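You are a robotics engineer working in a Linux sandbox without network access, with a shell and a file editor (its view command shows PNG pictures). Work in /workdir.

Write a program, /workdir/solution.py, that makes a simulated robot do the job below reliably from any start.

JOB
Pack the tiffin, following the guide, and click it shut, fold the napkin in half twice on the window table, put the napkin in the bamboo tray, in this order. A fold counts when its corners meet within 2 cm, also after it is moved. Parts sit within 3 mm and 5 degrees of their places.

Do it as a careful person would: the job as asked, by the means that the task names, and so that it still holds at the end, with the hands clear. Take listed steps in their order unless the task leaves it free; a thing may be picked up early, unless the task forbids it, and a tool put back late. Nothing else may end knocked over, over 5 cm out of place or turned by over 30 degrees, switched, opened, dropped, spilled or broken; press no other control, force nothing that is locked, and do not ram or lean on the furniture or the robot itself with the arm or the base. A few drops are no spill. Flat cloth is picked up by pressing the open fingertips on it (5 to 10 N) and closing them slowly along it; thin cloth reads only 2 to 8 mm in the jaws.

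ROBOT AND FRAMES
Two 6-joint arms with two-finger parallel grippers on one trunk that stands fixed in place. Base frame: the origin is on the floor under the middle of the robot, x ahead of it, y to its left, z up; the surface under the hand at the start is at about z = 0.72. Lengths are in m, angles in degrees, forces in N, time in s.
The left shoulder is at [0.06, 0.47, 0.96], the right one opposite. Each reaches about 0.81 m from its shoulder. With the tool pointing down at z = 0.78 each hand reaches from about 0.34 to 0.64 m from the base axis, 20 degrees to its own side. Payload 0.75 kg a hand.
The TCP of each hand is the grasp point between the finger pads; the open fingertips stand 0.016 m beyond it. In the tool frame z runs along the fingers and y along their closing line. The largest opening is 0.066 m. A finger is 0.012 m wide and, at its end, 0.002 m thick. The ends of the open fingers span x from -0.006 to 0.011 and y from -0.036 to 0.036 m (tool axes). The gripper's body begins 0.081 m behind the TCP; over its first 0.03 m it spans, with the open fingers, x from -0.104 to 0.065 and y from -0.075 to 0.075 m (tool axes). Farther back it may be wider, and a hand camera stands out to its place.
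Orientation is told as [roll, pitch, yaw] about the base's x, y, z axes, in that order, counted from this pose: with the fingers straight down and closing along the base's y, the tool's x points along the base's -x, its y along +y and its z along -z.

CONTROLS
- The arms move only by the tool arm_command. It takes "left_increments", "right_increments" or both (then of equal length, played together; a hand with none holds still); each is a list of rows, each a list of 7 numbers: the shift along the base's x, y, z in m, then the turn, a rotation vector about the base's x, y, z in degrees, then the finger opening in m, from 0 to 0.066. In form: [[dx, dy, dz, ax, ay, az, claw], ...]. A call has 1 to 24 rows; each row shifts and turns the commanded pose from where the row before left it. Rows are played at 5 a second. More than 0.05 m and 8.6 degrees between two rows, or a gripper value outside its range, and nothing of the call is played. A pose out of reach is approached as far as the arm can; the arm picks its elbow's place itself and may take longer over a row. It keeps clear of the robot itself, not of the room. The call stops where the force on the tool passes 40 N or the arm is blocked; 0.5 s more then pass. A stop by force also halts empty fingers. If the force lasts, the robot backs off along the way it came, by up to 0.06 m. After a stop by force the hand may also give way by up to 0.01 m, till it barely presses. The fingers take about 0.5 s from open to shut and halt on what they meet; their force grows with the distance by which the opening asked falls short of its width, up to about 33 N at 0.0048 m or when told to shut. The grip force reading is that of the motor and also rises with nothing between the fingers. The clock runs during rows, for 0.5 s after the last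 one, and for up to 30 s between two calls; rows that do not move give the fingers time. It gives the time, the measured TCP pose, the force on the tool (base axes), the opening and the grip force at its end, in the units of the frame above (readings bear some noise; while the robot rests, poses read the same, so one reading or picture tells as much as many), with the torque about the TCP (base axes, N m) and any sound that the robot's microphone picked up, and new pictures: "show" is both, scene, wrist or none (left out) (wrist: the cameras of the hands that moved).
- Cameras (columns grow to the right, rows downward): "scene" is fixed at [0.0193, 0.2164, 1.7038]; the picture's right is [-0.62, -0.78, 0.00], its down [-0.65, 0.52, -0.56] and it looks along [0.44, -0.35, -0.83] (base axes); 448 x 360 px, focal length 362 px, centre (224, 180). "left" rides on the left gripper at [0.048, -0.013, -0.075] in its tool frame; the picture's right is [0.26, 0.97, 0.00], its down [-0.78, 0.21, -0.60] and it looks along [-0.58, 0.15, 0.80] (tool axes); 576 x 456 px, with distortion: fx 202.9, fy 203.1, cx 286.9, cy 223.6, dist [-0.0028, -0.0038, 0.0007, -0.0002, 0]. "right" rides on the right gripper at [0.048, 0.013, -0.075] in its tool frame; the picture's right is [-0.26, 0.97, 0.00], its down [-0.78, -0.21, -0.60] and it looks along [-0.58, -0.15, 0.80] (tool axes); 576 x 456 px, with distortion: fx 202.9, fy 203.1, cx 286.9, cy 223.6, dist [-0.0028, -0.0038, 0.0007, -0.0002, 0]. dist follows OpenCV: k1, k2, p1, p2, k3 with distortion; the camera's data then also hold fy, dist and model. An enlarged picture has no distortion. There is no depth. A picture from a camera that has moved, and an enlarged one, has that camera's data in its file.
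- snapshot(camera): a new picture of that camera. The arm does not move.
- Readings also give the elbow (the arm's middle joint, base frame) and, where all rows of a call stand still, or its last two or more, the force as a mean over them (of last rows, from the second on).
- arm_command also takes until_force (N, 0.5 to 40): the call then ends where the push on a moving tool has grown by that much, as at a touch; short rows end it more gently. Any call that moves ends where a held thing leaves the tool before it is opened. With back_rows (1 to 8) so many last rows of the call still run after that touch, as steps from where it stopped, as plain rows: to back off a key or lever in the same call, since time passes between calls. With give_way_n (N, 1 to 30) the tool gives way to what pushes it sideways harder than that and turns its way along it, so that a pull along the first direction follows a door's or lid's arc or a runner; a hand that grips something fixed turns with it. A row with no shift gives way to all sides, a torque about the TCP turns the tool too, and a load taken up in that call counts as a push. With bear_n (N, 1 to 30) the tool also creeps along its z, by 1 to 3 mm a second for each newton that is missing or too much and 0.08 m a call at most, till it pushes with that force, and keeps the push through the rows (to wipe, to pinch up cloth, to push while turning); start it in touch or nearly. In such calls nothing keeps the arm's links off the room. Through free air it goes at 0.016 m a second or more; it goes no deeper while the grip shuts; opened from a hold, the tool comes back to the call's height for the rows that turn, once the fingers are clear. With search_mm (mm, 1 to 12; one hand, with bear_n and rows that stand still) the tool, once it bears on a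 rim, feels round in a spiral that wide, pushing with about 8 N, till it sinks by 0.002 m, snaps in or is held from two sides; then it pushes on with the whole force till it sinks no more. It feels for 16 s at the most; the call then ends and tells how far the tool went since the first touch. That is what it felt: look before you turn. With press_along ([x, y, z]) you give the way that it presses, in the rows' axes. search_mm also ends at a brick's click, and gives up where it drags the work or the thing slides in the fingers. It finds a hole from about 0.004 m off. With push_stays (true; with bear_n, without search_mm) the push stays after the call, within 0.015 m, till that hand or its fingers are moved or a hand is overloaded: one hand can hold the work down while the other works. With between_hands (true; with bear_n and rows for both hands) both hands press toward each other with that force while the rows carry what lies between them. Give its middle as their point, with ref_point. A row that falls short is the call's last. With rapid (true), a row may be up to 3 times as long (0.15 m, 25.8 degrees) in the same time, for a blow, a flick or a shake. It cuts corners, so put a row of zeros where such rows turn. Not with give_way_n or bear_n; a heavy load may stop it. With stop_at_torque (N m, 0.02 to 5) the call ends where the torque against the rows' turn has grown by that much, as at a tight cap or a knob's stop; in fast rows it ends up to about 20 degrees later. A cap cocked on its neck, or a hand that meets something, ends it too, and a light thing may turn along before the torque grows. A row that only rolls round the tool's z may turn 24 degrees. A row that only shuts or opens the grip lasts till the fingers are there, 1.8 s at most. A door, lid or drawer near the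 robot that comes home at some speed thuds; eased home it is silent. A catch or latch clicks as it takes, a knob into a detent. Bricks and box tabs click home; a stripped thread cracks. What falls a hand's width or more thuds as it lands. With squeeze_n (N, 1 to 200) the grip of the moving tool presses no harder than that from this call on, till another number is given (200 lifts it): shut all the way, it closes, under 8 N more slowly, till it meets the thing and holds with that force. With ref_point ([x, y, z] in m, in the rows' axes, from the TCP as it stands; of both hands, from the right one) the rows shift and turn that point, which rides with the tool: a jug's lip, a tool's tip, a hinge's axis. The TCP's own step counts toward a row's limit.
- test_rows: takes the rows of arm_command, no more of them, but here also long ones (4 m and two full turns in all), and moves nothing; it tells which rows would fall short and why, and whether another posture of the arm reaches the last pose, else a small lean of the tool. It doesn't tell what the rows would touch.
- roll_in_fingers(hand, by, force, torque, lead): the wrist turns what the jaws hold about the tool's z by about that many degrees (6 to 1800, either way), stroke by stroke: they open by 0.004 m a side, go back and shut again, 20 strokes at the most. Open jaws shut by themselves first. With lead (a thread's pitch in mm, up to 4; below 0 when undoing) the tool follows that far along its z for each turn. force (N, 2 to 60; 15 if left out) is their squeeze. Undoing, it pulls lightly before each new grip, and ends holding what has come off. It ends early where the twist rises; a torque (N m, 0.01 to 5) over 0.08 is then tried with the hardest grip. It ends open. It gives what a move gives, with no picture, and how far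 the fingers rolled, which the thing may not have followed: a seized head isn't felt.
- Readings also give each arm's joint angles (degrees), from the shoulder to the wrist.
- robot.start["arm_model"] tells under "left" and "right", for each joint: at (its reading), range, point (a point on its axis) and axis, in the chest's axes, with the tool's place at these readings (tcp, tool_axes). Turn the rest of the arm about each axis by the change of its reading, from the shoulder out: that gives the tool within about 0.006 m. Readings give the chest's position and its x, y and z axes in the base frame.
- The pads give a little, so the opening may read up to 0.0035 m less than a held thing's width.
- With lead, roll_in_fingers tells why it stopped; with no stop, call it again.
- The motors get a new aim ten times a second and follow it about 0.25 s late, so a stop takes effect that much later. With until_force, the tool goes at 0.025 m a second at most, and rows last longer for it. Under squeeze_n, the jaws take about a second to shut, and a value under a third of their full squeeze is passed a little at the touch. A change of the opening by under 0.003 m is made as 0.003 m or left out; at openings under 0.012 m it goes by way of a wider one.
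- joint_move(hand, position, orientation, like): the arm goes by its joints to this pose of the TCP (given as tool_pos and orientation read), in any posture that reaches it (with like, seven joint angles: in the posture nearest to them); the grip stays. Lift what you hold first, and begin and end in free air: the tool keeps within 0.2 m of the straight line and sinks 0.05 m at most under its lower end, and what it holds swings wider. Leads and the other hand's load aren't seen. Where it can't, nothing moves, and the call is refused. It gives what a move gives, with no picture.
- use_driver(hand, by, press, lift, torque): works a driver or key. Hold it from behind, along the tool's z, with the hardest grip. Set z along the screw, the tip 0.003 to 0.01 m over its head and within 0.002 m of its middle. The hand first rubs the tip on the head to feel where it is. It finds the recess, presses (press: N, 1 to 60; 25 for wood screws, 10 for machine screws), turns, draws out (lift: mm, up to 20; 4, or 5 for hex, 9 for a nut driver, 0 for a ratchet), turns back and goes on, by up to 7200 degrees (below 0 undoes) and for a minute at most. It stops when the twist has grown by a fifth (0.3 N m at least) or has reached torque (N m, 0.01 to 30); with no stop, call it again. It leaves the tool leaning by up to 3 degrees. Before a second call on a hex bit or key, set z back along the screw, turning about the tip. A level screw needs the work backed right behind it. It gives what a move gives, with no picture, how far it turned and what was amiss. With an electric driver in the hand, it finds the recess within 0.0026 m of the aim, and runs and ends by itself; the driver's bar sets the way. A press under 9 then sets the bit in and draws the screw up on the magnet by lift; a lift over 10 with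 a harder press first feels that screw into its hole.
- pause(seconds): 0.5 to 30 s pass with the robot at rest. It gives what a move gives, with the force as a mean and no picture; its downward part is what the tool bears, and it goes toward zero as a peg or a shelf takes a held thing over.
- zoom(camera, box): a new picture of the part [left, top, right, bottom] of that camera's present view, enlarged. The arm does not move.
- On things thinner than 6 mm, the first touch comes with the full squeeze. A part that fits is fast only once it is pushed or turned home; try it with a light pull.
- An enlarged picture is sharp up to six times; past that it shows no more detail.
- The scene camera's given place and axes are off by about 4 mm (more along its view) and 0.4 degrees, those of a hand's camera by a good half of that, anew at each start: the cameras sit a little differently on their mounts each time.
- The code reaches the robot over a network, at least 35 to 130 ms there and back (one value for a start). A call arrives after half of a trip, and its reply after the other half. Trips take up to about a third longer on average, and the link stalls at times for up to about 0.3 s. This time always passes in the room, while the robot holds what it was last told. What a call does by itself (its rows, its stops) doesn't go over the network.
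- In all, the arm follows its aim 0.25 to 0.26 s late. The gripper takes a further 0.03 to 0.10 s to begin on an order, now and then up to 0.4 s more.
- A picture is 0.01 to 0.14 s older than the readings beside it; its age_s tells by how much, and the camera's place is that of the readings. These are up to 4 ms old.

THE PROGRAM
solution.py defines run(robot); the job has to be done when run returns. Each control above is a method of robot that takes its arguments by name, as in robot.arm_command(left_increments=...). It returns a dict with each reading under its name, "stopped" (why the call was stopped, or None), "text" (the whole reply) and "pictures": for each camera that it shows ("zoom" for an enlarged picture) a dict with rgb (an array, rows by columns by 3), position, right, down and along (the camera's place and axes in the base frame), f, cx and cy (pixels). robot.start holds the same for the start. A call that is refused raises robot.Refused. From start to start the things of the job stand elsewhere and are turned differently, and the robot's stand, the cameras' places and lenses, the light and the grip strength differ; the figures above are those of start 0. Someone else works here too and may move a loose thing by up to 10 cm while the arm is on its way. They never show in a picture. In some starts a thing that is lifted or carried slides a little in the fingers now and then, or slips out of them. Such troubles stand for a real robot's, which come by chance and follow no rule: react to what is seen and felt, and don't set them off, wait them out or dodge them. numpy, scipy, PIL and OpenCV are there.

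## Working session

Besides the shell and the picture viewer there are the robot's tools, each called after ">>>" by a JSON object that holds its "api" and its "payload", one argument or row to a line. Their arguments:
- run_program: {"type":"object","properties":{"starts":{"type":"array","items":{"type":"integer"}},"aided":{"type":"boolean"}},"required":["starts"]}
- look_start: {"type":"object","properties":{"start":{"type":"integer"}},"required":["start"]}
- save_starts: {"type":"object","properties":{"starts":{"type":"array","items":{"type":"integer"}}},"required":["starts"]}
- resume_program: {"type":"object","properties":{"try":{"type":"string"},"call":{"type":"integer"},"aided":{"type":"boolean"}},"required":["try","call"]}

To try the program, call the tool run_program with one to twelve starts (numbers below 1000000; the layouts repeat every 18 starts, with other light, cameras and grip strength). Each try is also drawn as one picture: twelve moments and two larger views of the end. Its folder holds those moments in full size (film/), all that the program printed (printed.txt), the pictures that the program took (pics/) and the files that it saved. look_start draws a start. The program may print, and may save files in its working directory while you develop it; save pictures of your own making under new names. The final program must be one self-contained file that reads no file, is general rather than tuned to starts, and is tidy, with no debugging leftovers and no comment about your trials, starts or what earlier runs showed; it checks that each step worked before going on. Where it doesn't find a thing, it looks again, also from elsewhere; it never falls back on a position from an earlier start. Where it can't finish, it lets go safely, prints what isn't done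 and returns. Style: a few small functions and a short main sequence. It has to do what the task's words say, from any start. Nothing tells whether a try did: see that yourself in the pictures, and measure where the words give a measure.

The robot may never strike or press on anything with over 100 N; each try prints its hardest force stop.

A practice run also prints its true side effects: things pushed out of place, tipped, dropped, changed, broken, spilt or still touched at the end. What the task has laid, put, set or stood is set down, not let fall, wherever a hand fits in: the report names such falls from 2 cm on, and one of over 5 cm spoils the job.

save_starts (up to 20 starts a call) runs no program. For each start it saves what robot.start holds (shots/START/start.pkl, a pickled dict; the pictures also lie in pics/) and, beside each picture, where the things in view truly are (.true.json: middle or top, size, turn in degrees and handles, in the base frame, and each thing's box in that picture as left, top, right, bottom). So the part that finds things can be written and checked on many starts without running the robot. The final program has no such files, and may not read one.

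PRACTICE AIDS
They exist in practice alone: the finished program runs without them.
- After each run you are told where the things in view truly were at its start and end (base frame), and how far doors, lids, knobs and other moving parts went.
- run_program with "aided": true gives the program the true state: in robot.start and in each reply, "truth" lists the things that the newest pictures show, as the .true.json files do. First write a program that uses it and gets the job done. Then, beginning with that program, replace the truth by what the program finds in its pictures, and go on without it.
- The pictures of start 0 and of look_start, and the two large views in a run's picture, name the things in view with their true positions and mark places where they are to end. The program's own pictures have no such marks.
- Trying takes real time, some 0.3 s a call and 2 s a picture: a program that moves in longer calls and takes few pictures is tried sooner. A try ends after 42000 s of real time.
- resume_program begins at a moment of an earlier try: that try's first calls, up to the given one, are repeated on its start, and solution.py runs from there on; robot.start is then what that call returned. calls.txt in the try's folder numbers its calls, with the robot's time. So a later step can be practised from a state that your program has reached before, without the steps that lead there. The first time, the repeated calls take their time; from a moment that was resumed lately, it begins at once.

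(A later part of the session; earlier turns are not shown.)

>>> {"api": "run_program", "payload": {
  "starts": [3,7,11,14,23,26],
  "aided": true
}}

```text
start 3: the program ran to its end; ended at 417 s after 283 calls; force stops 0; side effects: none; picture: runs/152_start3/film.png
truly, at the start (base frame, m): yellow rice tin middle [0.53, -0.465, 0.752], turned -90.0 degrees; roti roll middle [0.294, -0.465, 0.739], turned 0.0 degrees; roti roll middle [0.354, -0.465, 0.739], turned 0.0 degrees; roti roll middle [0.426, -0.442, 0.739], turned 148.0 degrees; laddoo sweet middle [0.501, -0.255, 0.747], turned -90.0 degrees; laddoo sweet middle [0.501, -0.33, 0.747], turned -90.0 degrees; laddoo sweet middle [0.593, -0.206, 0.747], turned 36.0 degrees; laddoo sweet middle [0.569, -0.33, 0.747], turned -90.0 degrees; red tiffin tin middle [0.335, -0.602, 0.752], turned -90.0 degrees; green tiffin tin middle [0.42, -0.728, 0.755], turned -90.0 degrees; tiffin lid middle [0.52, -0.615, 0.744], turned -90.0 degrees; napkin middle [0.433, 0.092, 0.72], its own corners [[0.309, 0.237, 0.721], [0.288, -0.022, 0.721], [0.55, -0.046, 0.721], [0.571, 0.213, 0.722]], 100% lying open; window table top [0.605, -0.45, 0.72], turned -90.0 degrees; tray top [0.367, -0.265, 0.733], turned -88.0 degrees; bamboo tray middle [0.367, -0.265, 0.739], turned -88.0 degrees; blue board middle [0.435, -0.49, 0.724], turned -90.0 degrees
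truly, at the end (base frame, m): yellow rice tin middle [0.53, -0.465, 0.752], turned -90.0 degrees; roti roll middle [0.294, -0.465, 0.739], turned 0.0 degrees; roti roll middle [0.354, -0.465, 0.739], turned 0.0 degrees; roti roll middle [0.426, -0.442, 0.739], turned 148.0 degrees; laddoo sweet middle [0.501, -0.255, 0.747], turned -90.0 degrees; laddoo sweet middle [0.501, -0.33, 0.747], turned -90.0 degrees; laddoo sweet middle [0.593, -0.206, 0.747], turned 35.0 degrees; laddoo sweet middle [0.569, -0.33, 0.747], turned -90.0 degrees; red tiffin tin middle [0.335, -0.602, 0.752], turned -90.0 degrees; green tiffin tin middle [0.42, -0.728, 0.755], turned -90.0 degrees; tiffin lid middle [0.52, -0.615, 0.744], turned -90.0 degrees; napkin middle [0.36, -0.259, 0.737], its own corners [[0.298, -0.2, 0.735], [0.301, -0.195, 0.734], [0.301, -0.194, 0.735], [0.304, -0.194, 0.736]], 26% lying open; window table top [0.605, -0.45, 0.72], turned -90.0 degrees; tray top [0.367, -0.265, 0.733], turned -88.0 degrees; bamboo tray middle [0.367, -0.265, 0.739], turned -88.0 degrees; blue board middle [0.435, -0.49, 0.724], turned -90.0 degrees
near 0.220 box [437,93] -5 [258,260] l-1r+0 w 2.2 1.9 <l+0,35> <r-0,32> hang [-1,-8] 
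  F1 [[-1,-3],[-3,6]]
box [133,261] table 300 0.0 9 slid [-9,4] face 1.9 [20,23] back [[-3,-2],[0,7]] end 9   !! t=239.6 ['right hand out of reach, approached as far as the arm can: row 1 (row 1: joint 2 at its end (1 is at the shoul']
w1.9 far [438,176] -50 d92 far [451,188] -48 d79 far [450,187] -48 d49 moved [3,-4] b20 set [[-20,1,21],[-17,-1,22]] up [[-2,1,3],[1,-3,1]] 
  F2 [[-3,3,1],[0,-3,1]] MAX 6
box [369,194] 132 [131,134] table 300 0.0 7 slid [7,-5] slid [-2,0] face 3.3 M15 before M12 passed 2.6 M12 tray [0,-1] 0.89 laid M15 TRAY [[-5,3,1],[0,-3,2]] MAX 9 [-7,6,-2] 0.26 t=412

start 7: the program ran to its end; ended at 458 s after 314 calls; force stops 0; side effects: none; picture: runs/152_start7/film.png
truly, at the start (base frame, m): yellow rice tin middle [0.525, -0.463, 0.752], turned -90.0 degrees; roti roll middle [0.289, -0.462, 0.739], turned 0.0 degrees; roti roll middle [0.339, -0.478, 0.739], turned -157.0 degrees; roti roll middle [0.409, -0.462, 0.739], turned 0.0 degrees; laddoo sweet middle [0.497, -0.253, 0.747], turned -90.0 degrees; laddoo sweet middle [0.497, -0.328, 0.747], turned -90.0 degrees; laddoo sweet middle [0.565, -0.253, 0.747], turned -90.0 degrees; laddoo sweet middle [0.565, -0.328, 0.747], turned -90.0 degrees; red tiffin tin middle [0.329, -0.599, 0.752], turned -90.0 degrees; green tiffin tin middle [0.414, -0.725, 0.755], turned -90.0 degrees; tiffin lid middle [0.514, -0.613, 0.744], turned -90.0 degrees; napkin middle [0.403, 0.103, 0.72], its own corners [[0.305, 0.267, 0.721], [0.24, 0.015, 0.721], [0.494, -0.054, 0.721], [0.559, 0.198, 0.722]], 100% lying open; window table top [0.605, -0.45, 0.72], turned -90.0 degrees; tray top [0.363, -0.289, 0.733], turned -90.0 degrees; blue board middle [0.43, -0.488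, 0.724], turned -90.0 degrees; bamboo tray middle [0.363, -0.289, 0.739], turned -90.0 degrees
truly, at the end (base frame, m): yellow rice tin middle [0.525, -0.463, 0.752], turned -90.0 degrees; roti roll middle [0.289, -0.462, 0.739], turned 0.0 degrees; roti roll middle [0.339, -0.478, 0.739], turned -157.0 degrees; roti roll middle [0.409, -0.462, 0.739], turned 0.0 degrees; laddoo sweet middle [0.497, -0.253, 0.747], turned -90.0 degrees; laddoo sweet middle [0.497, -0.328, 0.747], turned -90.0 degrees; laddoo sweet middle [0.565, -0.253, 0.747], turned -90.0 degrees; laddoo sweet middle [0.565, -0.328, 0.747], turned -90.0 degrees; red tiffin tin middle [0.329, -0.599, 0.752], turned -90.0 degrees; green tiffin tin middle [0.414, -0.725, 0.755], turned -90.0 degrees; tiffin lid middle [0.514, -0.613, 0.744], turned -90.0 degrees; napkin middle [0.363, -0.285, 0.737], its own corners [[0.305, -0.219, 0.736], [0.307, -0.221, 0.734], [0.309, -0.22, 0.734], [0.311, -0.212, 0.736]], 26% lying open; window table top [0.605, -0.45, 0.72], turned -90.0 degrees; tray top [0.363, -0.289, 0.733], turned -90.0 degrees; bamboo tray middle [0.363, -0.289, 0.739], turned -90.0 degrees; blue board middle [0.43, -0.488, 0.724], turned -90.0 degrees
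near 0.215 box [409,103] -15 [259,257] l-0r+0 w 2.6 3.0 <l+1,32> <r-0,34> hang [-1,-9] 
  F1 [[0,-4],[-2,2]]
box [132,260] table 298 0.0 9 slid [-11,2] face 2.2 [14,16] back [[-3,-4],[-1,3]] end 3   !! t=248.1 ['right hand out of reach, approached as far as the arm can: row 1 (row 1: joint 2 at its end (1 is at the shoul']
w0.0 end 6 w4.4 end 13 w1.9 far [423,173] -59 d79 far [423,173] -60 d80 far [424,173] -60 d50 moved [2,2] b20 set [[-14,9,13],[-11,4,17]] up [[1,9,1],[9,4,2]] 
  F2 [[2,9,0],[8,3,2]] MAX 10
box [345,188] 125 [126,135] table 299 0.0 8 slid [0,4] face 3.7 M42 before M35 passed 3.0 M34 tray [1,-5] 0.98 laid M26 TRAY [[1,3,2],[9,-3,2]] MAX 10 [0,4,-2] 0.26 t=453

start 11: the program ran to its end; ended at 455 s after 322 calls; force stops 0; side effects: none; picture: runs/152_start11/film.png
truly, at the start (base frame, m): yellow rice tin middle [0.526, -0.451, 0.752], turned -93.0 degrees; roti roll middle [0.298, -0.412, 0.739], turned 3.0 degrees; roti roll middle [0.35, -0.441, 0.739], turned -3.0 degrees; roti roll middle [0.411, -0.468, 0.739], turned -149.0 degrees; laddoo sweet middle [0.513, -0.22, 0.747], turned 91.0 degrees; laddoo sweet middle [0.508, -0.284, 0.747], turned -31.0 degrees; laddoo sweet middle [0.577, -0.244, 0.747], turned -93.0 degrees; laddoo sweet middle [0.572, -0.319, 0.747], turned -93.0 degrees; red tiffin tin middle [0.323, -0.577, 0.752], turned -93.0 degrees; green tiffin tin middle [0.401, -0.708, 0.755], turned -93.0 degrees; tiffin lid middle [0.507, -0.601, 0.744], turned -93.0 degrees; napkin middle [0.433, 0.131, 0.72], its own corners [[0.308, 0.275, 0.721], [0.289, 0.016, 0.721], [0.551, -0.006, 0.721], [0.57, 0.253, 0.722]], 100% lying open; window table top [0.605, -0.45, 0.72], turned -90.0 degrees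; tray top [0.373, -0.269, 0.733], turned -93.0 degrees; blue board middle [0.429, -0.471, 0.724], turned -93.0 degrees; bamboo tray middle [0.373, -0.269, 0.739], turned -93.0 degrees
truly, at the end (base frame, m): yellow rice tin middle [0.526, -0.451, 0.752], turned -93.0 degrees; roti roll middle [0.298, -0.412, 0.739], turned 3.0 degrees; roti roll middle [0.35, -0.441, 0.739], turned -3.0 degrees; roti roll middle [0.411, -0.468, 0.739], turned -149.0 degrees; laddoo sweet middle [0.513, -0.22, 0.747], turned 91.0 degrees; laddoo sweet middle [0.508, -0.284, 0.747], turned -31.0 degrees; laddoo sweet middle [0.577, -0.244, 0.747], turned -93.0 degrees; laddoo sweet middle [0.572, -0.319, 0.747], turned -93.0 degrees; red tiffin tin middle [0.323, -0.577, 0.752], turned -93.0 degrees; green tiffin tin middle [0.401, -0.708, 0.755], turned -93.0 degrees; tiffin lid middle [0.507, -0.601, 0.744], turned -93.0 degrees; napkin middle [0.368, -0.301, 0.74], its own corners [[0.271, -0.398, 0.737], [0.32, -0.215, 0.734], [0.318, -0.225, 0.734], [0.325, -0.216, 0.735]], 35% lying open; window table top [0.605, -0.45, 0.72], turned -90.0 degrees; tray top [0.373, -0.269, 0.733], turned -93.0 degrees; bamboo tray middle [0.373, -0.269, 0.739], turned -93.0 degrees; blue board middle [0.429, -0.471, 0.724], turned -93.0 degrees
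near 0.212 box [439,128] -5 [260,260] l-1r+2 w 2.1 1.9 <l+1,32> <r-1,31> hang [-1,-9] 
  F1 [[1,-4],[-3,2]]
box [132,260] table 296 0.0 18 slid [-5,1] face 1.9 [13,14] back [[-3,-4],[-2,3]] end 16   !! t=241.3 ['right hand out of reach, approached as far as the arm can: row 1 (row 1: joint 2 at its end (1 is at the shoul']
w0.0 end 18 w4.0 end 20 w1.6 far [422,171] -61 d87 far [423,166] -65 d86 far [424,167] -65 d49 moved [8,-13] b19 set [[-29,14,18],[-27,8,19]] up [[-12,13,6],[8,0,0]] 
  F2 [[-11,12,3],[10,-1,0]] MAX 24
box [353,179] 110 [134,135] table 295 0.0 14 slid [-9,16] slid [3,-1] face 2.9 M25 before M26 passed 2.2 M26 tray [1,-5] 0.80 laid M190 TRAY [[-181,37,3],[4,-6,1]] MAX 190 [-5,-32,1] 0.35 t=451

start 14: the program ran to its end; ended at 480 s after 327 calls; force stops 0; side effects: none; picture: runs/152_start14/film.png
truly, at the start (base frame, m): yellow rice tin middle [0.58, -0.415, 0.752], turned -90.0 degrees; roti roll middle [0.344, -0.415, 0.739], turned 0.0 degrees; roti roll middle [0.401, -0.389, 0.739], turned -39.0 degrees; roti roll middle [0.464, -0.415, 0.739], turned 0.0 degrees; laddoo sweet middle [0.551, -0.205, 0.747], turned -90.0 degrees; laddoo sweet middle [0.551, -0.28, 0.747], turned -90.0 degrees; laddoo sweet middle [0.622, -0.187, 0.747], turned -172.0 degrees; laddoo sweet middle [0.607, -0.252, 0.747], turned 122.0 degrees; red tiffin tin middle [0.385, -0.552, 0.752], turned -90.0 degrees; green tiffin tin middle [0.47, -0.678, 0.755], turned -90.0 degrees; tiffin lid middle [0.57, -0.565, 0.744], turned -90.0 degrees; napkin middle [0.516, 0.141, 0.72], its own corners [[0.357, 0.246, 0.721], [0.407, -0.009, 0.721], [0.666, 0.039, 0.721], [0.615, 0.294, 0.722]], 100% lying open; tray top [0.417, -0.242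, 0.733], turned -90.0 degrees; blue board middle [0.485, -0.44, 0.724], turned -90.0 degrees; bamboo tray middle [0.417, -0.242, 0.739], turned -90.0 degrees
truly, at the end (base frame, m): yellow rice tin middle [0.58, -0.415, 0.752], turned -90.0 degrees; roti roll middle [0.344, -0.415, 0.739], turned 0.0 degrees; roti roll middle [0.401, -0.389, 0.739], turned -39.0 degrees; roti roll middle [0.464, -0.415, 0.739], turned 0.0 degrees; laddoo sweet middle [0.551, -0.205, 0.747], turned -90.0 degrees; laddoo sweet middle [0.551, -0.28, 0.747], turned -90.0 degrees; laddoo sweet middle [0.622, -0.187, 0.747], turned -172.0 degrees; laddoo sweet middle [0.607, -0.252, 0.747], turned 122.0 degrees; red tiffin tin middle [0.385, -0.552, 0.752], turned -90.0 degrees; green tiffin tin middle [0.47, -0.678, 0.755], turned -90.0 degrees; tiffin lid middle [0.57, -0.565, 0.744], turned -90.0 degrees; napkin middle [0.412, -0.241, 0.739], its own corners [[0.35, -0.179, 0.736], [0.36, -0.177, 0.734], [0.359, -0.172, 0.735], [0.356, -0.177, 0.736]], 26% lying open; tray top [0.417, -0.242, 0.733], turned -90.0 degrees; bamboo tray middle [0.417, -0.242, 0.739], turned -90.0 degrees; blue board middle [0.485, -0.44, 0.724], turned -90.0 degrees
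near 0.269 box [516,139] 11 [261,254] box [428,79] 4 [254,258] l-0r-3 r+6 r-0 w 2.8 2.0 <l-1,31> <r-0,31> hang [-1,-7] 
  F1 [[1,1],[2,6]]
box [134,270] table 351 1.0 8 slid [-12,2] face 2.0 [16,16] back [[1,-1],[3,4]] end 4 w2.0 far [456,181] -52 d93 far [462,173] -57 d91 far [462,172] -57 d50 moved [4,-2] b19 set [[-12,4,23],[-11,2,23]] up [[-3,7,1],[-1,4,1]] 
  F2 [[-5,9,1],[-1,5,0]] MAX 12
box [386,179] 127 [132,134] table 351 1.0 7 slid [-4,6] face 2.8 M15 before M12 passed 3.2 M13 tray [-3,-6] 0.80 laid M20 TRAY [[-4,10,2],[-2,4,2]] MAX 11 [-5,1,0] 0.26 t=475

start 23: the program ran to its end; ended at 405 s after 272 calls; force stops 0; side effects: none; picture: runs/152_start23/film.png
truly, at the start (base frame, m): yellow rice tin middle [0.549, -0.444, 0.752], turned -105.0 degrees; roti roll middle [0.294, -0.465, 0.739], turned 0.0 degrees; roti roll middle [0.353, -0.445, 0.739], turned -95.0 degrees; roti roll middle [0.414, -0.465, 0.739], turned 0.0 degrees; laddoo sweet middle [0.514, -0.217, 0.747], turned 164.0 degrees; laddoo sweet middle [0.501, -0.33, 0.747], turned -90.0 degrees; laddoo sweet middle [0.569, -0.255, 0.747], turned -90.0 degrees; laddoo sweet middle [0.599, -0.312, 0.747], turned -76.0 degrees; red tiffin tin middle [0.335, -0.602, 0.752], turned -90.0 degrees; green tiffin tin middle [0.42, -0.728, 0.755], turned -90.0 degrees; tiffin lid middle [0.52, -0.615, 0.744], turned -90.0 degrees; napkin middle [0.371, 0.098, 0.72], its own corners [[0.254, 0.249, 0.721], [0.221, -0.009, 0.721], [0.481, -0.046, 0.721], [0.514, 0.212, 0.722]], 100% lying open; window table top [0.605, -0.45, 0.72], turned -90.0 degrees; tray top [0.367, -0.292, 0.733], turned -90.0 degrees; bamboo tray middle [0.367, -0.292, 0.739], turned -90.0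 degrees; blue board middle [0.435, -0.49, 0.724], turned -90.0 degrees
truly, at the end (base frame, m): yellow rice tin middle [0.549, -0.444, 0.752], turned -105.0 degrees; roti roll middle [0.294, -0.465, 0.739], turned 0.0 degrees; roti roll middle [0.353, -0.445, 0.739], turned -95.0 degrees; roti roll middle [0.414, -0.465, 0.739], turned 0.0 degrees; laddoo sweet middle [0.514, -0.217, 0.747], turned 164.0 degrees; laddoo sweet middle [0.501, -0.33, 0.747], turned -90.0 degrees; laddoo sweet middle [0.569, -0.255, 0.747], turned -90.0 degrees; laddoo sweet middle [0.599, -0.312, 0.747], turned -76.0 degrees; red tiffin tin middle [0.335, -0.602, 0.752], turned -90.0 degrees; green tiffin tin middle [0.42, -0.728, 0.755], turned -90.0 degrees; tiffin lid middle [0.52, -0.615, 0.744], turned -90.0 degrees; napkin middle [0.371, -0.296, 0.737], its own corners [[0.31, -0.239, 0.736], [0.31, -0.233, 0.734], [0.31, -0.232, 0.734], [0.311, -0.238, 0.736]], 27% lying open; window table top [0.605, -0.45, 0.72], turned -90.0 degrees; tray top [0.367, -0.292, 0.733], turned -90.0 degrees; bamboo tray middle [0.367, -0.292, 0.739], turned -90.0 degrees; blue board middle [0.435, -0.49, 0.724], turned -90.0 degrees
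near 0.220 box [378,103] -7 [258,256] l-1r-1 w 2.0 3.2 <l+1,33> <r-0,33> hang [-4,-8] 
  F1 [[1,-3],[1,2]]
box [131,259] table 302 0.5 17 slid [-9,3] face 2.0 [18,17] back [[0,-2],[1,1]] end 2   !! t=242.1 ['right hand out of reach, approached as far as the arm can: row 3 (row 3: joint 2 at its end (1 is at the shoul']
w2.0 far [433,173] -54 d84 far [433,173] -54 d81 far [433,173] -54 d49 moved [6,-1] b19 set [[-18,2,20],[-17,0,20]] up [[-5,1,1],[-2,-2,1]] 
  F2 [[-4,0,1],[-2,-2,1]] MAX 6
box [352,181] 133 [132,132] table 302 0.5 13 slid [1,-1] face 2.8 M8 before M8 passed 3.2 M8 tray [0,-4] 0.96 laid M16 TRAY [[-6,0,2],[-5,-1,2]] MAX 7 [4,-4,-2] 0.27 t=401

start 26: the program ran to its end; ended at 405 s after 259 calls; force stops 0; side effects: none; picture: runs/152_start26/film.png
truly, at the start (base frame, m): yellow rice tin middle [0.53, -0.465, 0.752], turned -90.0 degrees; roti roll middle [0.286, -0.484, 0.739], turned 3.0 degrees; roti roll middle [0.354, -0.465, 0.739], turned 0.0 degrees; roti roll middle [0.414, -0.465, 0.739], turned 0.0 degrees; laddoo sweet middle [0.456, -0.22, 0.747], turned -20.0 degrees; laddoo sweet middle [0.501, -0.33, 0.747], turned -90.0 degrees; laddoo sweet middle [0.566, -0.212, 0.747], turned 37.0 degrees; laddoo sweet middle [0.534, -0.274, 0.747], turned 173.0 degrees; red tiffin tin middle [0.335, -0.602, 0.752], turned -90.0 degrees; green tiffin tin middle [0.42, -0.728, 0.755], turned -90.0 degrees; tiffin lid middle [0.52, -0.615, 0.744], turned -90.0 degrees; napkin middle [0.398, 0.098, 0.72], its own corners [[0.26, 0.229, 0.721], [0.266, -0.031, 0.721], [0.529, -0.029, 0.721], [0.523, 0.231, 0.722]], 100% lying open; tray top [0.314, -0.304, 0.733], turned -88.0 degrees; bamboo tray middle [0.314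, -0.304, 0.739], turned -88.0 degrees; blue board middle [0.435, -0.49, 0.724], turned -90.0 degrees
truly, at the end (base frame, m): yellow rice tin middle [0.53, -0.465, 0.752], turned -90.0 degrees; roti roll middle [0.286, -0.484, 0.739], turned 3.0 degrees; roti roll middle [0.354, -0.465, 0.739], turned 0.0 degrees; roti roll middle [0.414, -0.465, 0.739], turned 0.0 degrees; laddoo sweet middle [0.456, -0.22, 0.747], turned -20.0 degrees; laddoo sweet middle [0.501, -0.33, 0.747], turned -90.0 degrees; laddoo sweet middle [0.566, -0.212, 0.747], turned 37.0 degrees; laddoo sweet middle [0.534, -0.274, 0.747], turned 172.0 degrees; red tiffin tin middle [0.335, -0.602, 0.752], turned -90.0 degrees; green tiffin tin middle [0.42, -0.728, 0.755], turned -90.0 degrees; tiffin lid middle [0.52, -0.615, 0.744], turned -90.0 degrees; napkin middle [0.323, -0.297, 0.737], its own corners [[0.252, -0.243, 0.735], [0.264, -0.238, 0.734], [0.263, -0.236, 0.735], [0.261, -0.238, 0.737]], 27% lying open; tray top [0.314, -0.304, 0.733], turned -88.0 degrees; bamboo tray middle [0.314, -0.304, 0.739], turned -88.0 degrees; blue board middle [0.435, -0.49, 0.724], turned -90.0 degrees
near 0.216 box [408,96] 1 [255,258] l+0r-2 w 3.0 2.0 <l+1,33> <r-1,33> hang [-2,-5] 
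  F1 [[2,-1],[-1,0]]
box [131,259] table 297 0.0 22 slid [-3,4] face 2.0 [19,18] back [[0,-1],[1,1]] end 10   !! t=249.3 ['right hand out of reach, approached as far as the arm can: row 1 (row 1: joint 2 at its end (1 is at the shoul']
w1.8 far [448,189] -52 d88 far [449,190] -51 d79 far [448,189] -51 d49 moved [1,-3] b19 set [[-14,6,23],[-13,2,22]] up [[-1,9,0],[2,3,1]] 
  F2 [[-2,9,0],[2,3,1]] MAX 10
box [365,199] 130 [129,136] table 297 0.0 15 slid [-4,3] face 2.8 M13 before M12 passed 2.8 M10 tray [1,-5] 0.87 laid M10 TRAY [[-6,12,1],[-1,3,3]] MAX 13 [9,7,-2] 0.27 t=401
```

```bash
cd /workdir && cp src/70_napkin.py old/70_napkin_M.py && cat > an20.py <<'E'
from an14 import *
rows=[]; ahead=heading(SECOND_WAY); out=heading(SECOND_WAY+np.pi/2)
ims=[]
for run in sys.argv[1:]:
    log,view=load(run)
    for i in [k for k,e in enumerate(log) if e['tag']=='raised']:
        v,arm=view(log[i-1]); end=at(arm.tip-.035*ahead,TABLE_Z); sh=hem(v,end+.014*out,-ahead)
        v2,arm=view(log[i]); t=arm.tip.copy(); w=arm.width; lean=np.degrees(np.arccos(-arm.rot[2,2]))
        v,arm=view(log[i-1])
        ims.append(rect(v,end,(-.045,.065),(-.045,.085),[(end-sh*ahead,(255,0,0)),(t,(0,255,0))],'%s w%.1f l%.0f'%(run.replace('start',''),w*1e3,lean)))
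ims+=[ims[0]*0]*(-len(ims)%6)
cv2.imwrite('v/a.png',np.vstack([np.hstack(ims[i:i+6]) for i in range(0,len(ims),6)]))
E
python3 an20.py 152_start11 152_start7 152_start3 152_start14 152_start23 152_start26 151_start5 151_start14 151_start23 151_start7 151_start11 151_start18 151_start26
```

```text
(no output)
```

View /workdir/v/a.png

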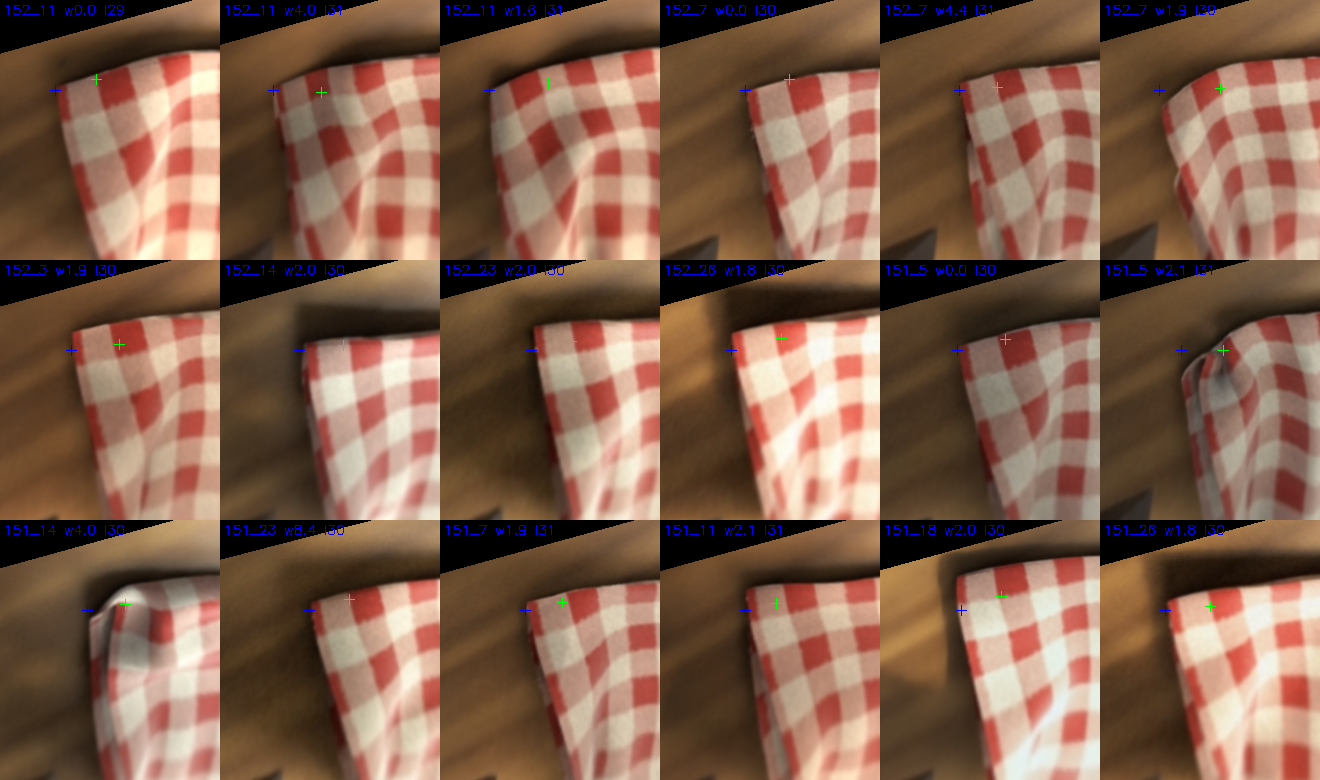

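```bash
cd /workdir && cat > an21.py <<'E'
from an14 import *
ims=[]
for run in sys.argv[1:]:
    run,k=run.split(':'); log,view=load(run)
    i=[k for k,e in enumerate(log) if e['tag']=='raised'][int(k)]
    col=[]
    for e in (log[i-1],log[i]):
        v,arm=view(e); im=np.ascontiguousarray(v.rgb[40:400,110:470,::-1].clip(0,255).astype(np.uint8)); im=cv2.resize(im,(276,276)); cv2.putText(im,run.replace('start','')+' w%.1f'%(arm.width*1e3),(3,14),0,.45,(255,0,0),1); col.append(im)
    ims.append(np.vstack(col))
cv2.imwrite('v/a.png',np.hstack(ims))
E
python3 an21.py 152_start11:0 152_start7:0 151_start5:0 152_start23:0 152_start26:0
```

```text
(no output)
```

View /workdir/v/a.png

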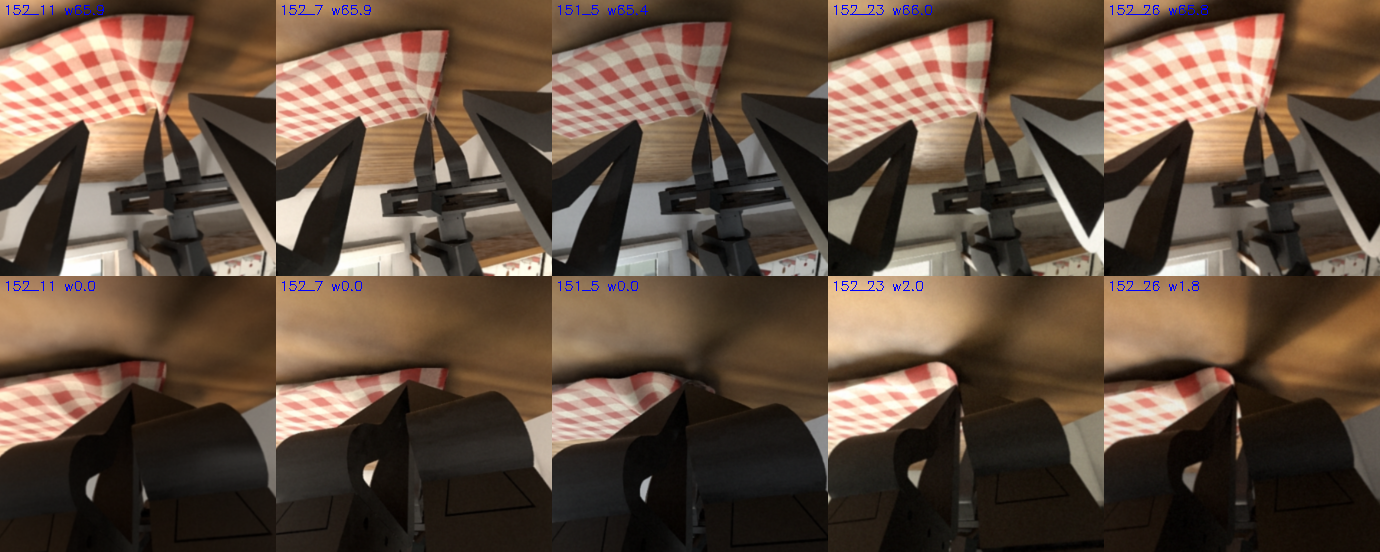

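```bash
cd /workdir && cat > an22.py <<'E'
from an14 import *
ahead=heading(SECOND_WAY); out=heading(SECOND_WAY+np.pi/2); B=np.array([ahead,out,UP])
for run in sys.argv[1:]:
    log,view=load(run)
    f=[k for k,e in enumerate(log) if e['tag']=='face'][0]; v,L=view(log[f]); c=cs(log[f]); k=np.linalg.norm(c-L.tip,axis=1).argsort()[:2]; a=(c[k].mean(0)-L.tip)@L.rot*1e3
    i=[k for k,e in enumerate(log) if e['tag']=='raised'][0]
    v,R=view(log[i-1]); held=cs(log[i-1])[k].mean(0); pts=Cloth([v],R.tip,.08).points; g=at(pts[(pts@(ahead+out)[:2]).argmin()],TABLE_Z)
    v,R=view(log[i]); t=R.tip.copy(); w=R.width
    j=[k for k,e in enumerate(log) if e['tag']=='set']
    if j: v,L=view(log[j[0]]); b=(cs(log[j[0]])[k].mean(0)-L.tip)@L.rot*1e3
    print(run,'corner in L',a,b,'crease from held',B@(g-held)*1e3,'Rtip from crease',B@(t-g)*1e3,'w%.1f'%(w*1e3))
E
python3 an22.py 152_start11 152_start7 152_start3 152_start14 152_start23 152_start26 151_start5 151_start14 151_start23 151_start7 151_start11 151_start18
```

```text
152_start11 corner in L [-10.7   3.4 -22.6] [-14.4   3.3 -16.4] crease from held [ -26.2 -104.8  -27.5] Rtip from crease [14.  -1.6 17.4] w0.0
152_start7 corner in L [-15.5   2.3 -20.6] [-15.6   1.1 -17.2] crease from held [ -22.  -106.4  -28. ] Rtip from crease [19.9 -4.9 11.5] w0.0
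152_start3 corner in L [-13.4   0.5 -21.2] [-12.2   2.  -21.1] crease from held [ -25.9 -111.6  -29. ] Rtip from crease [22.3  7.1 17. ] w1.9
152_start14 corner in L [-21.2  -2.3 -18.7] [-14.5  -3.7 -25.5] crease from held [ -27.5 -105.5  -30. ] Rtip from crease [17.  -0.6 15.7] w2.0
152_start23 corner in L [-11.9   0.8 -18.9] [ -9.    1.2 -19.2] crease from held [ -19.3 -111.3  -29. ] Rtip from crease [14.9  7.7 14. ] w2.0
152_start26 corner in L [ -7.5   0.8 -24.8] [ -8.5   4.7 -19.7] crease from held [ -23.4 -106.1  -30.5] Rtip from crease [22.8  3.6 11.5] w1.8
151_start5 corner in L [-13.6   1.7 -18.5] [-12.9   1.4 -17.2] crease from held [ -26.4 -105.8  -28.5] Rtip from crease [21.7 -2.2 10.4] w0.0
151_start14 corner in L [-15.1  -0.2 -14.4] [ -8.5  -2.  -18.7] crease from held [ -12.6 -103.6  -28. ] Rtip from crease [ 8.4  3.6 16.4] w4.0
151_start23 corner in L [-15.2  -1.1 -16. ] [-10.7   0.5 -15. ] crease from held [ -25.3 -108.1  -26.5] Rtip from crease [15.2 -0.9 12.3] w8.4
151_start7 corner in L [-15.2   2.8 -21.1] [-15.9   1.  -17.2] crease from held [ -25.8 -108.3  -28. ] Rtip from crease [16.5  1.4 11. ] w1.9
151_start11 corner in L [-10.5   1.4 -21.1] [-15.7   5.8 -13. ] crease from held [ -14.8 -112.   -25. ] Rtip from crease [11.2  7.8 14.2] w2.1
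151_start18 corner in L [ -5.5   0.7 -18.3] [ -7.2   2.  -15. ] crease from held [ -24.  -113.5  -29. ] Rtip from crease [20.4  9.7 12.6] w2.0
```

```bash
cd /workdir && sed -n 22,40p dry.py | cut -c1-220; DRY=1 python3 dry.py 10 | grep near | tr -d '\n' | sed 's/near! call//g' | cut -c1-1500; sed -i 's/0.025, 0.021, 0.014, 0.08 /0.025, 0.021, 0.013, 0.07 /; s/APART, SET_Z, BACK = (-0.27, 0.52)/APART, SET_Z, BACK = (-0.33, 0.56)/; s/max(near + 0.02, 0.29), 0.125/max(near + 0.02, 0.295), 0.125/' src/70_napkin.py;  cat t_common.py t_h.py t55.py > t.py; ./build.sh t.py; echo; echo; DRY=1 python3 dry.py 10 | grep near | tr -d '\n' | sed 's/near! call//g' | cut -c1-1500
```

```text
            p,R,_=a.forward(a.q); q=np.zeros(7); q[a.JOINTS]=np.degrees(a.q)
            r.update({k+'_tool_pos':p,k+'_orientation':Rot.from_matrix(R@G['DOWN_POSE']).as_euler('xyz',degrees=True),k+'_joint angles':q,k+'_width':max(s.w[k],.002),k+'_ft_force':[0,0,0],k+'_ft_torque':[0,0,0],k+'_grip_
        return r
    def arm_command(s,**o):
        s.calls+=1; n=0
        n=max(len(o.get(k+'_increments',[])) for k in s.A); assert n<=24; worst=[1,1,1]
        for i in range(n):
          pts=[a.forward(a.q)[0]+HAND@a.forward(a.q)[1].T for a in s.A.values()]; P=np.vstack(pts)
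          worst=np.minimum(worst,[cKDTree(pts[0]).query(pts[1][::3],distance_upper_bound=.05)[0].min(),np.r_[1,P[P[:,2]<.9,0]].min()-.18,np.r_[1,P[P[:,1]<.28,2]].min()-.72])
          for k,a in s.A.items():
            for row in o.get(k+'_increments',[])[i:i+1]:
                assert np.linalg.norm(row[:3])<=.05 and np.linalg.norm(row[3:6])<=8.6 and 0<=row[6]<=.066,row
                p,R=s.cmd[k]; s.cmd[k]=(p+row[:3],Rot.from_rotvec(row[3:6],degrees=True).as_matrix()@R); s.w[k]=row[6]
                q=a.inverse(*s.cmd[k],a.q)
                if q is not None: a.q=a.q+np.sign(q-a.q)*np.maximum(np.abs(q-a.q)-a.FRICTION,0)
        if (worst<[.02,.008,.008]).any(): print('  [near! call %d hands %.0f trunk %.0f table %.0f]'%(s.calls,*np.minimum(worst*1e3,99)))
        s.t+=n*.2+.6; return s.reply()
    def snapshot(s,camera): return s.reply()
    def zoom(s,camera,box): return s.reply()
  [ 6 hands 1 trunk 99 table 99]  [ 7 hands 0 trunk 99 table 99]  [ 8 hands 0 trunk 99 table 86]  [ 9 hands 0 trunk 99 table 71]  [ 10 hands 0 trunk 99 table 51]  [ 11 hands 0 trunk 99 table 46]  [ 12 hands 1 trunk 99 table 45]  [ 13 hands 2 trunk 99 table 45]  [ 14 hands 0 trunk 99 table 45]  [ 15 hands 0 trunk 99 table 45]  [ 16 hands 0 trunk 99 table 45]  [ 17 hands 2 trunk 99 table 77]  [ 18 hands 1 trunk 99 table 78]  [ 19 hands 0 trunk 99 table 72]  [ 20 hands 1 trunk 53 table 60]  [ 21 hands 1 trunk 50 table 51]  [ 22 hands 1 trunk 50 table 51]  [ 23 hands 0 trunk 17 table 51]  [ 24 hands 1 trunk 17 table 99]  [ 81 hands 15 trunk 14 table 46]  [ 82 hands 14 trunk 14 table 46]  [ 83 hands 14 trunk 14 table 46]  [ 84 hands 14 trunk 14 table 46]  [ 85 hands 14 trunk 9 table 34]  [ 86 hands 14 trunk 9 table 31]  [ 87 hands 14 trunk 10 table 31]  [ 88 hands 14 trunk 9 table 33]  [ 89 hands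 15 trunk 9 table 33]  [ 90 hands 15 trunk 11 table 32]  [ 91 hands 15 trunk 20 table 32]  [ 92 hands 15 trunk 24 table 40]  [ 93 hands 17 trunk 8 table 47]  [ 94 hands 21 trunk 7 table 99]  [ 96 hands 19 trunk 36 table 70]


  [ 6 hands 1 trunk 99 table 99]  [ 7 hands 0 trunk 99 table 99]  [ 8 hands 0 trunk 99 table 86]  [ 9 hands 0 trunk 99 table 71]  [ 10 hands 0 trunk 99 table 51]  [ 11 hands 0 trunk 99 table 46]  [ 12 hands 1 trunk 99 table 45]  [ 13 hands 2 trunk 99 table 45]  [ 14 hands 0 trunk 99 table 45]  [ 15 hands 0 trunk 99 table 45]  [ 16 hands 0 trunk 99 table 45]  [ 17 hands 2 trunk 99 table 77]  [ 18 hands 1 trunk 99 table 78]  [ 19 hands 0 trunk 99 table 72]  [ 20 hands 1 trunk 53 table 60]  [ 21 hands 1 trunk 50 table 51]  [ 22 hands 1 trunk 50 table 51]  [ 23 hands 0 trunk 17 table 51]  [ 24 hands 1 trunk 17 table 99]  [ 81 hands 18 trunk 23 table 45]  [ 82 hands 18 trunk 19 table 44]  [ 83 hands 18 trunk 19 table 44]  [ 84 hands 18 trunk 19 table 44]  [ 85 hands 18 trunk 14 table 31]  [ 86 hands 17 trunk 14 table 29]  [ 87 hands 17 trunk 19 table 29]  [ 88 hands 17 trunk 14 table 31]  [ 89 hands 18 trunk 14 table 31]  [ 90 hands 18 trunk 16 table 30]  [ 91 hands 18 trunk 25 table 30]  [ 92 hands 18 trunk 29 table 38]
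```

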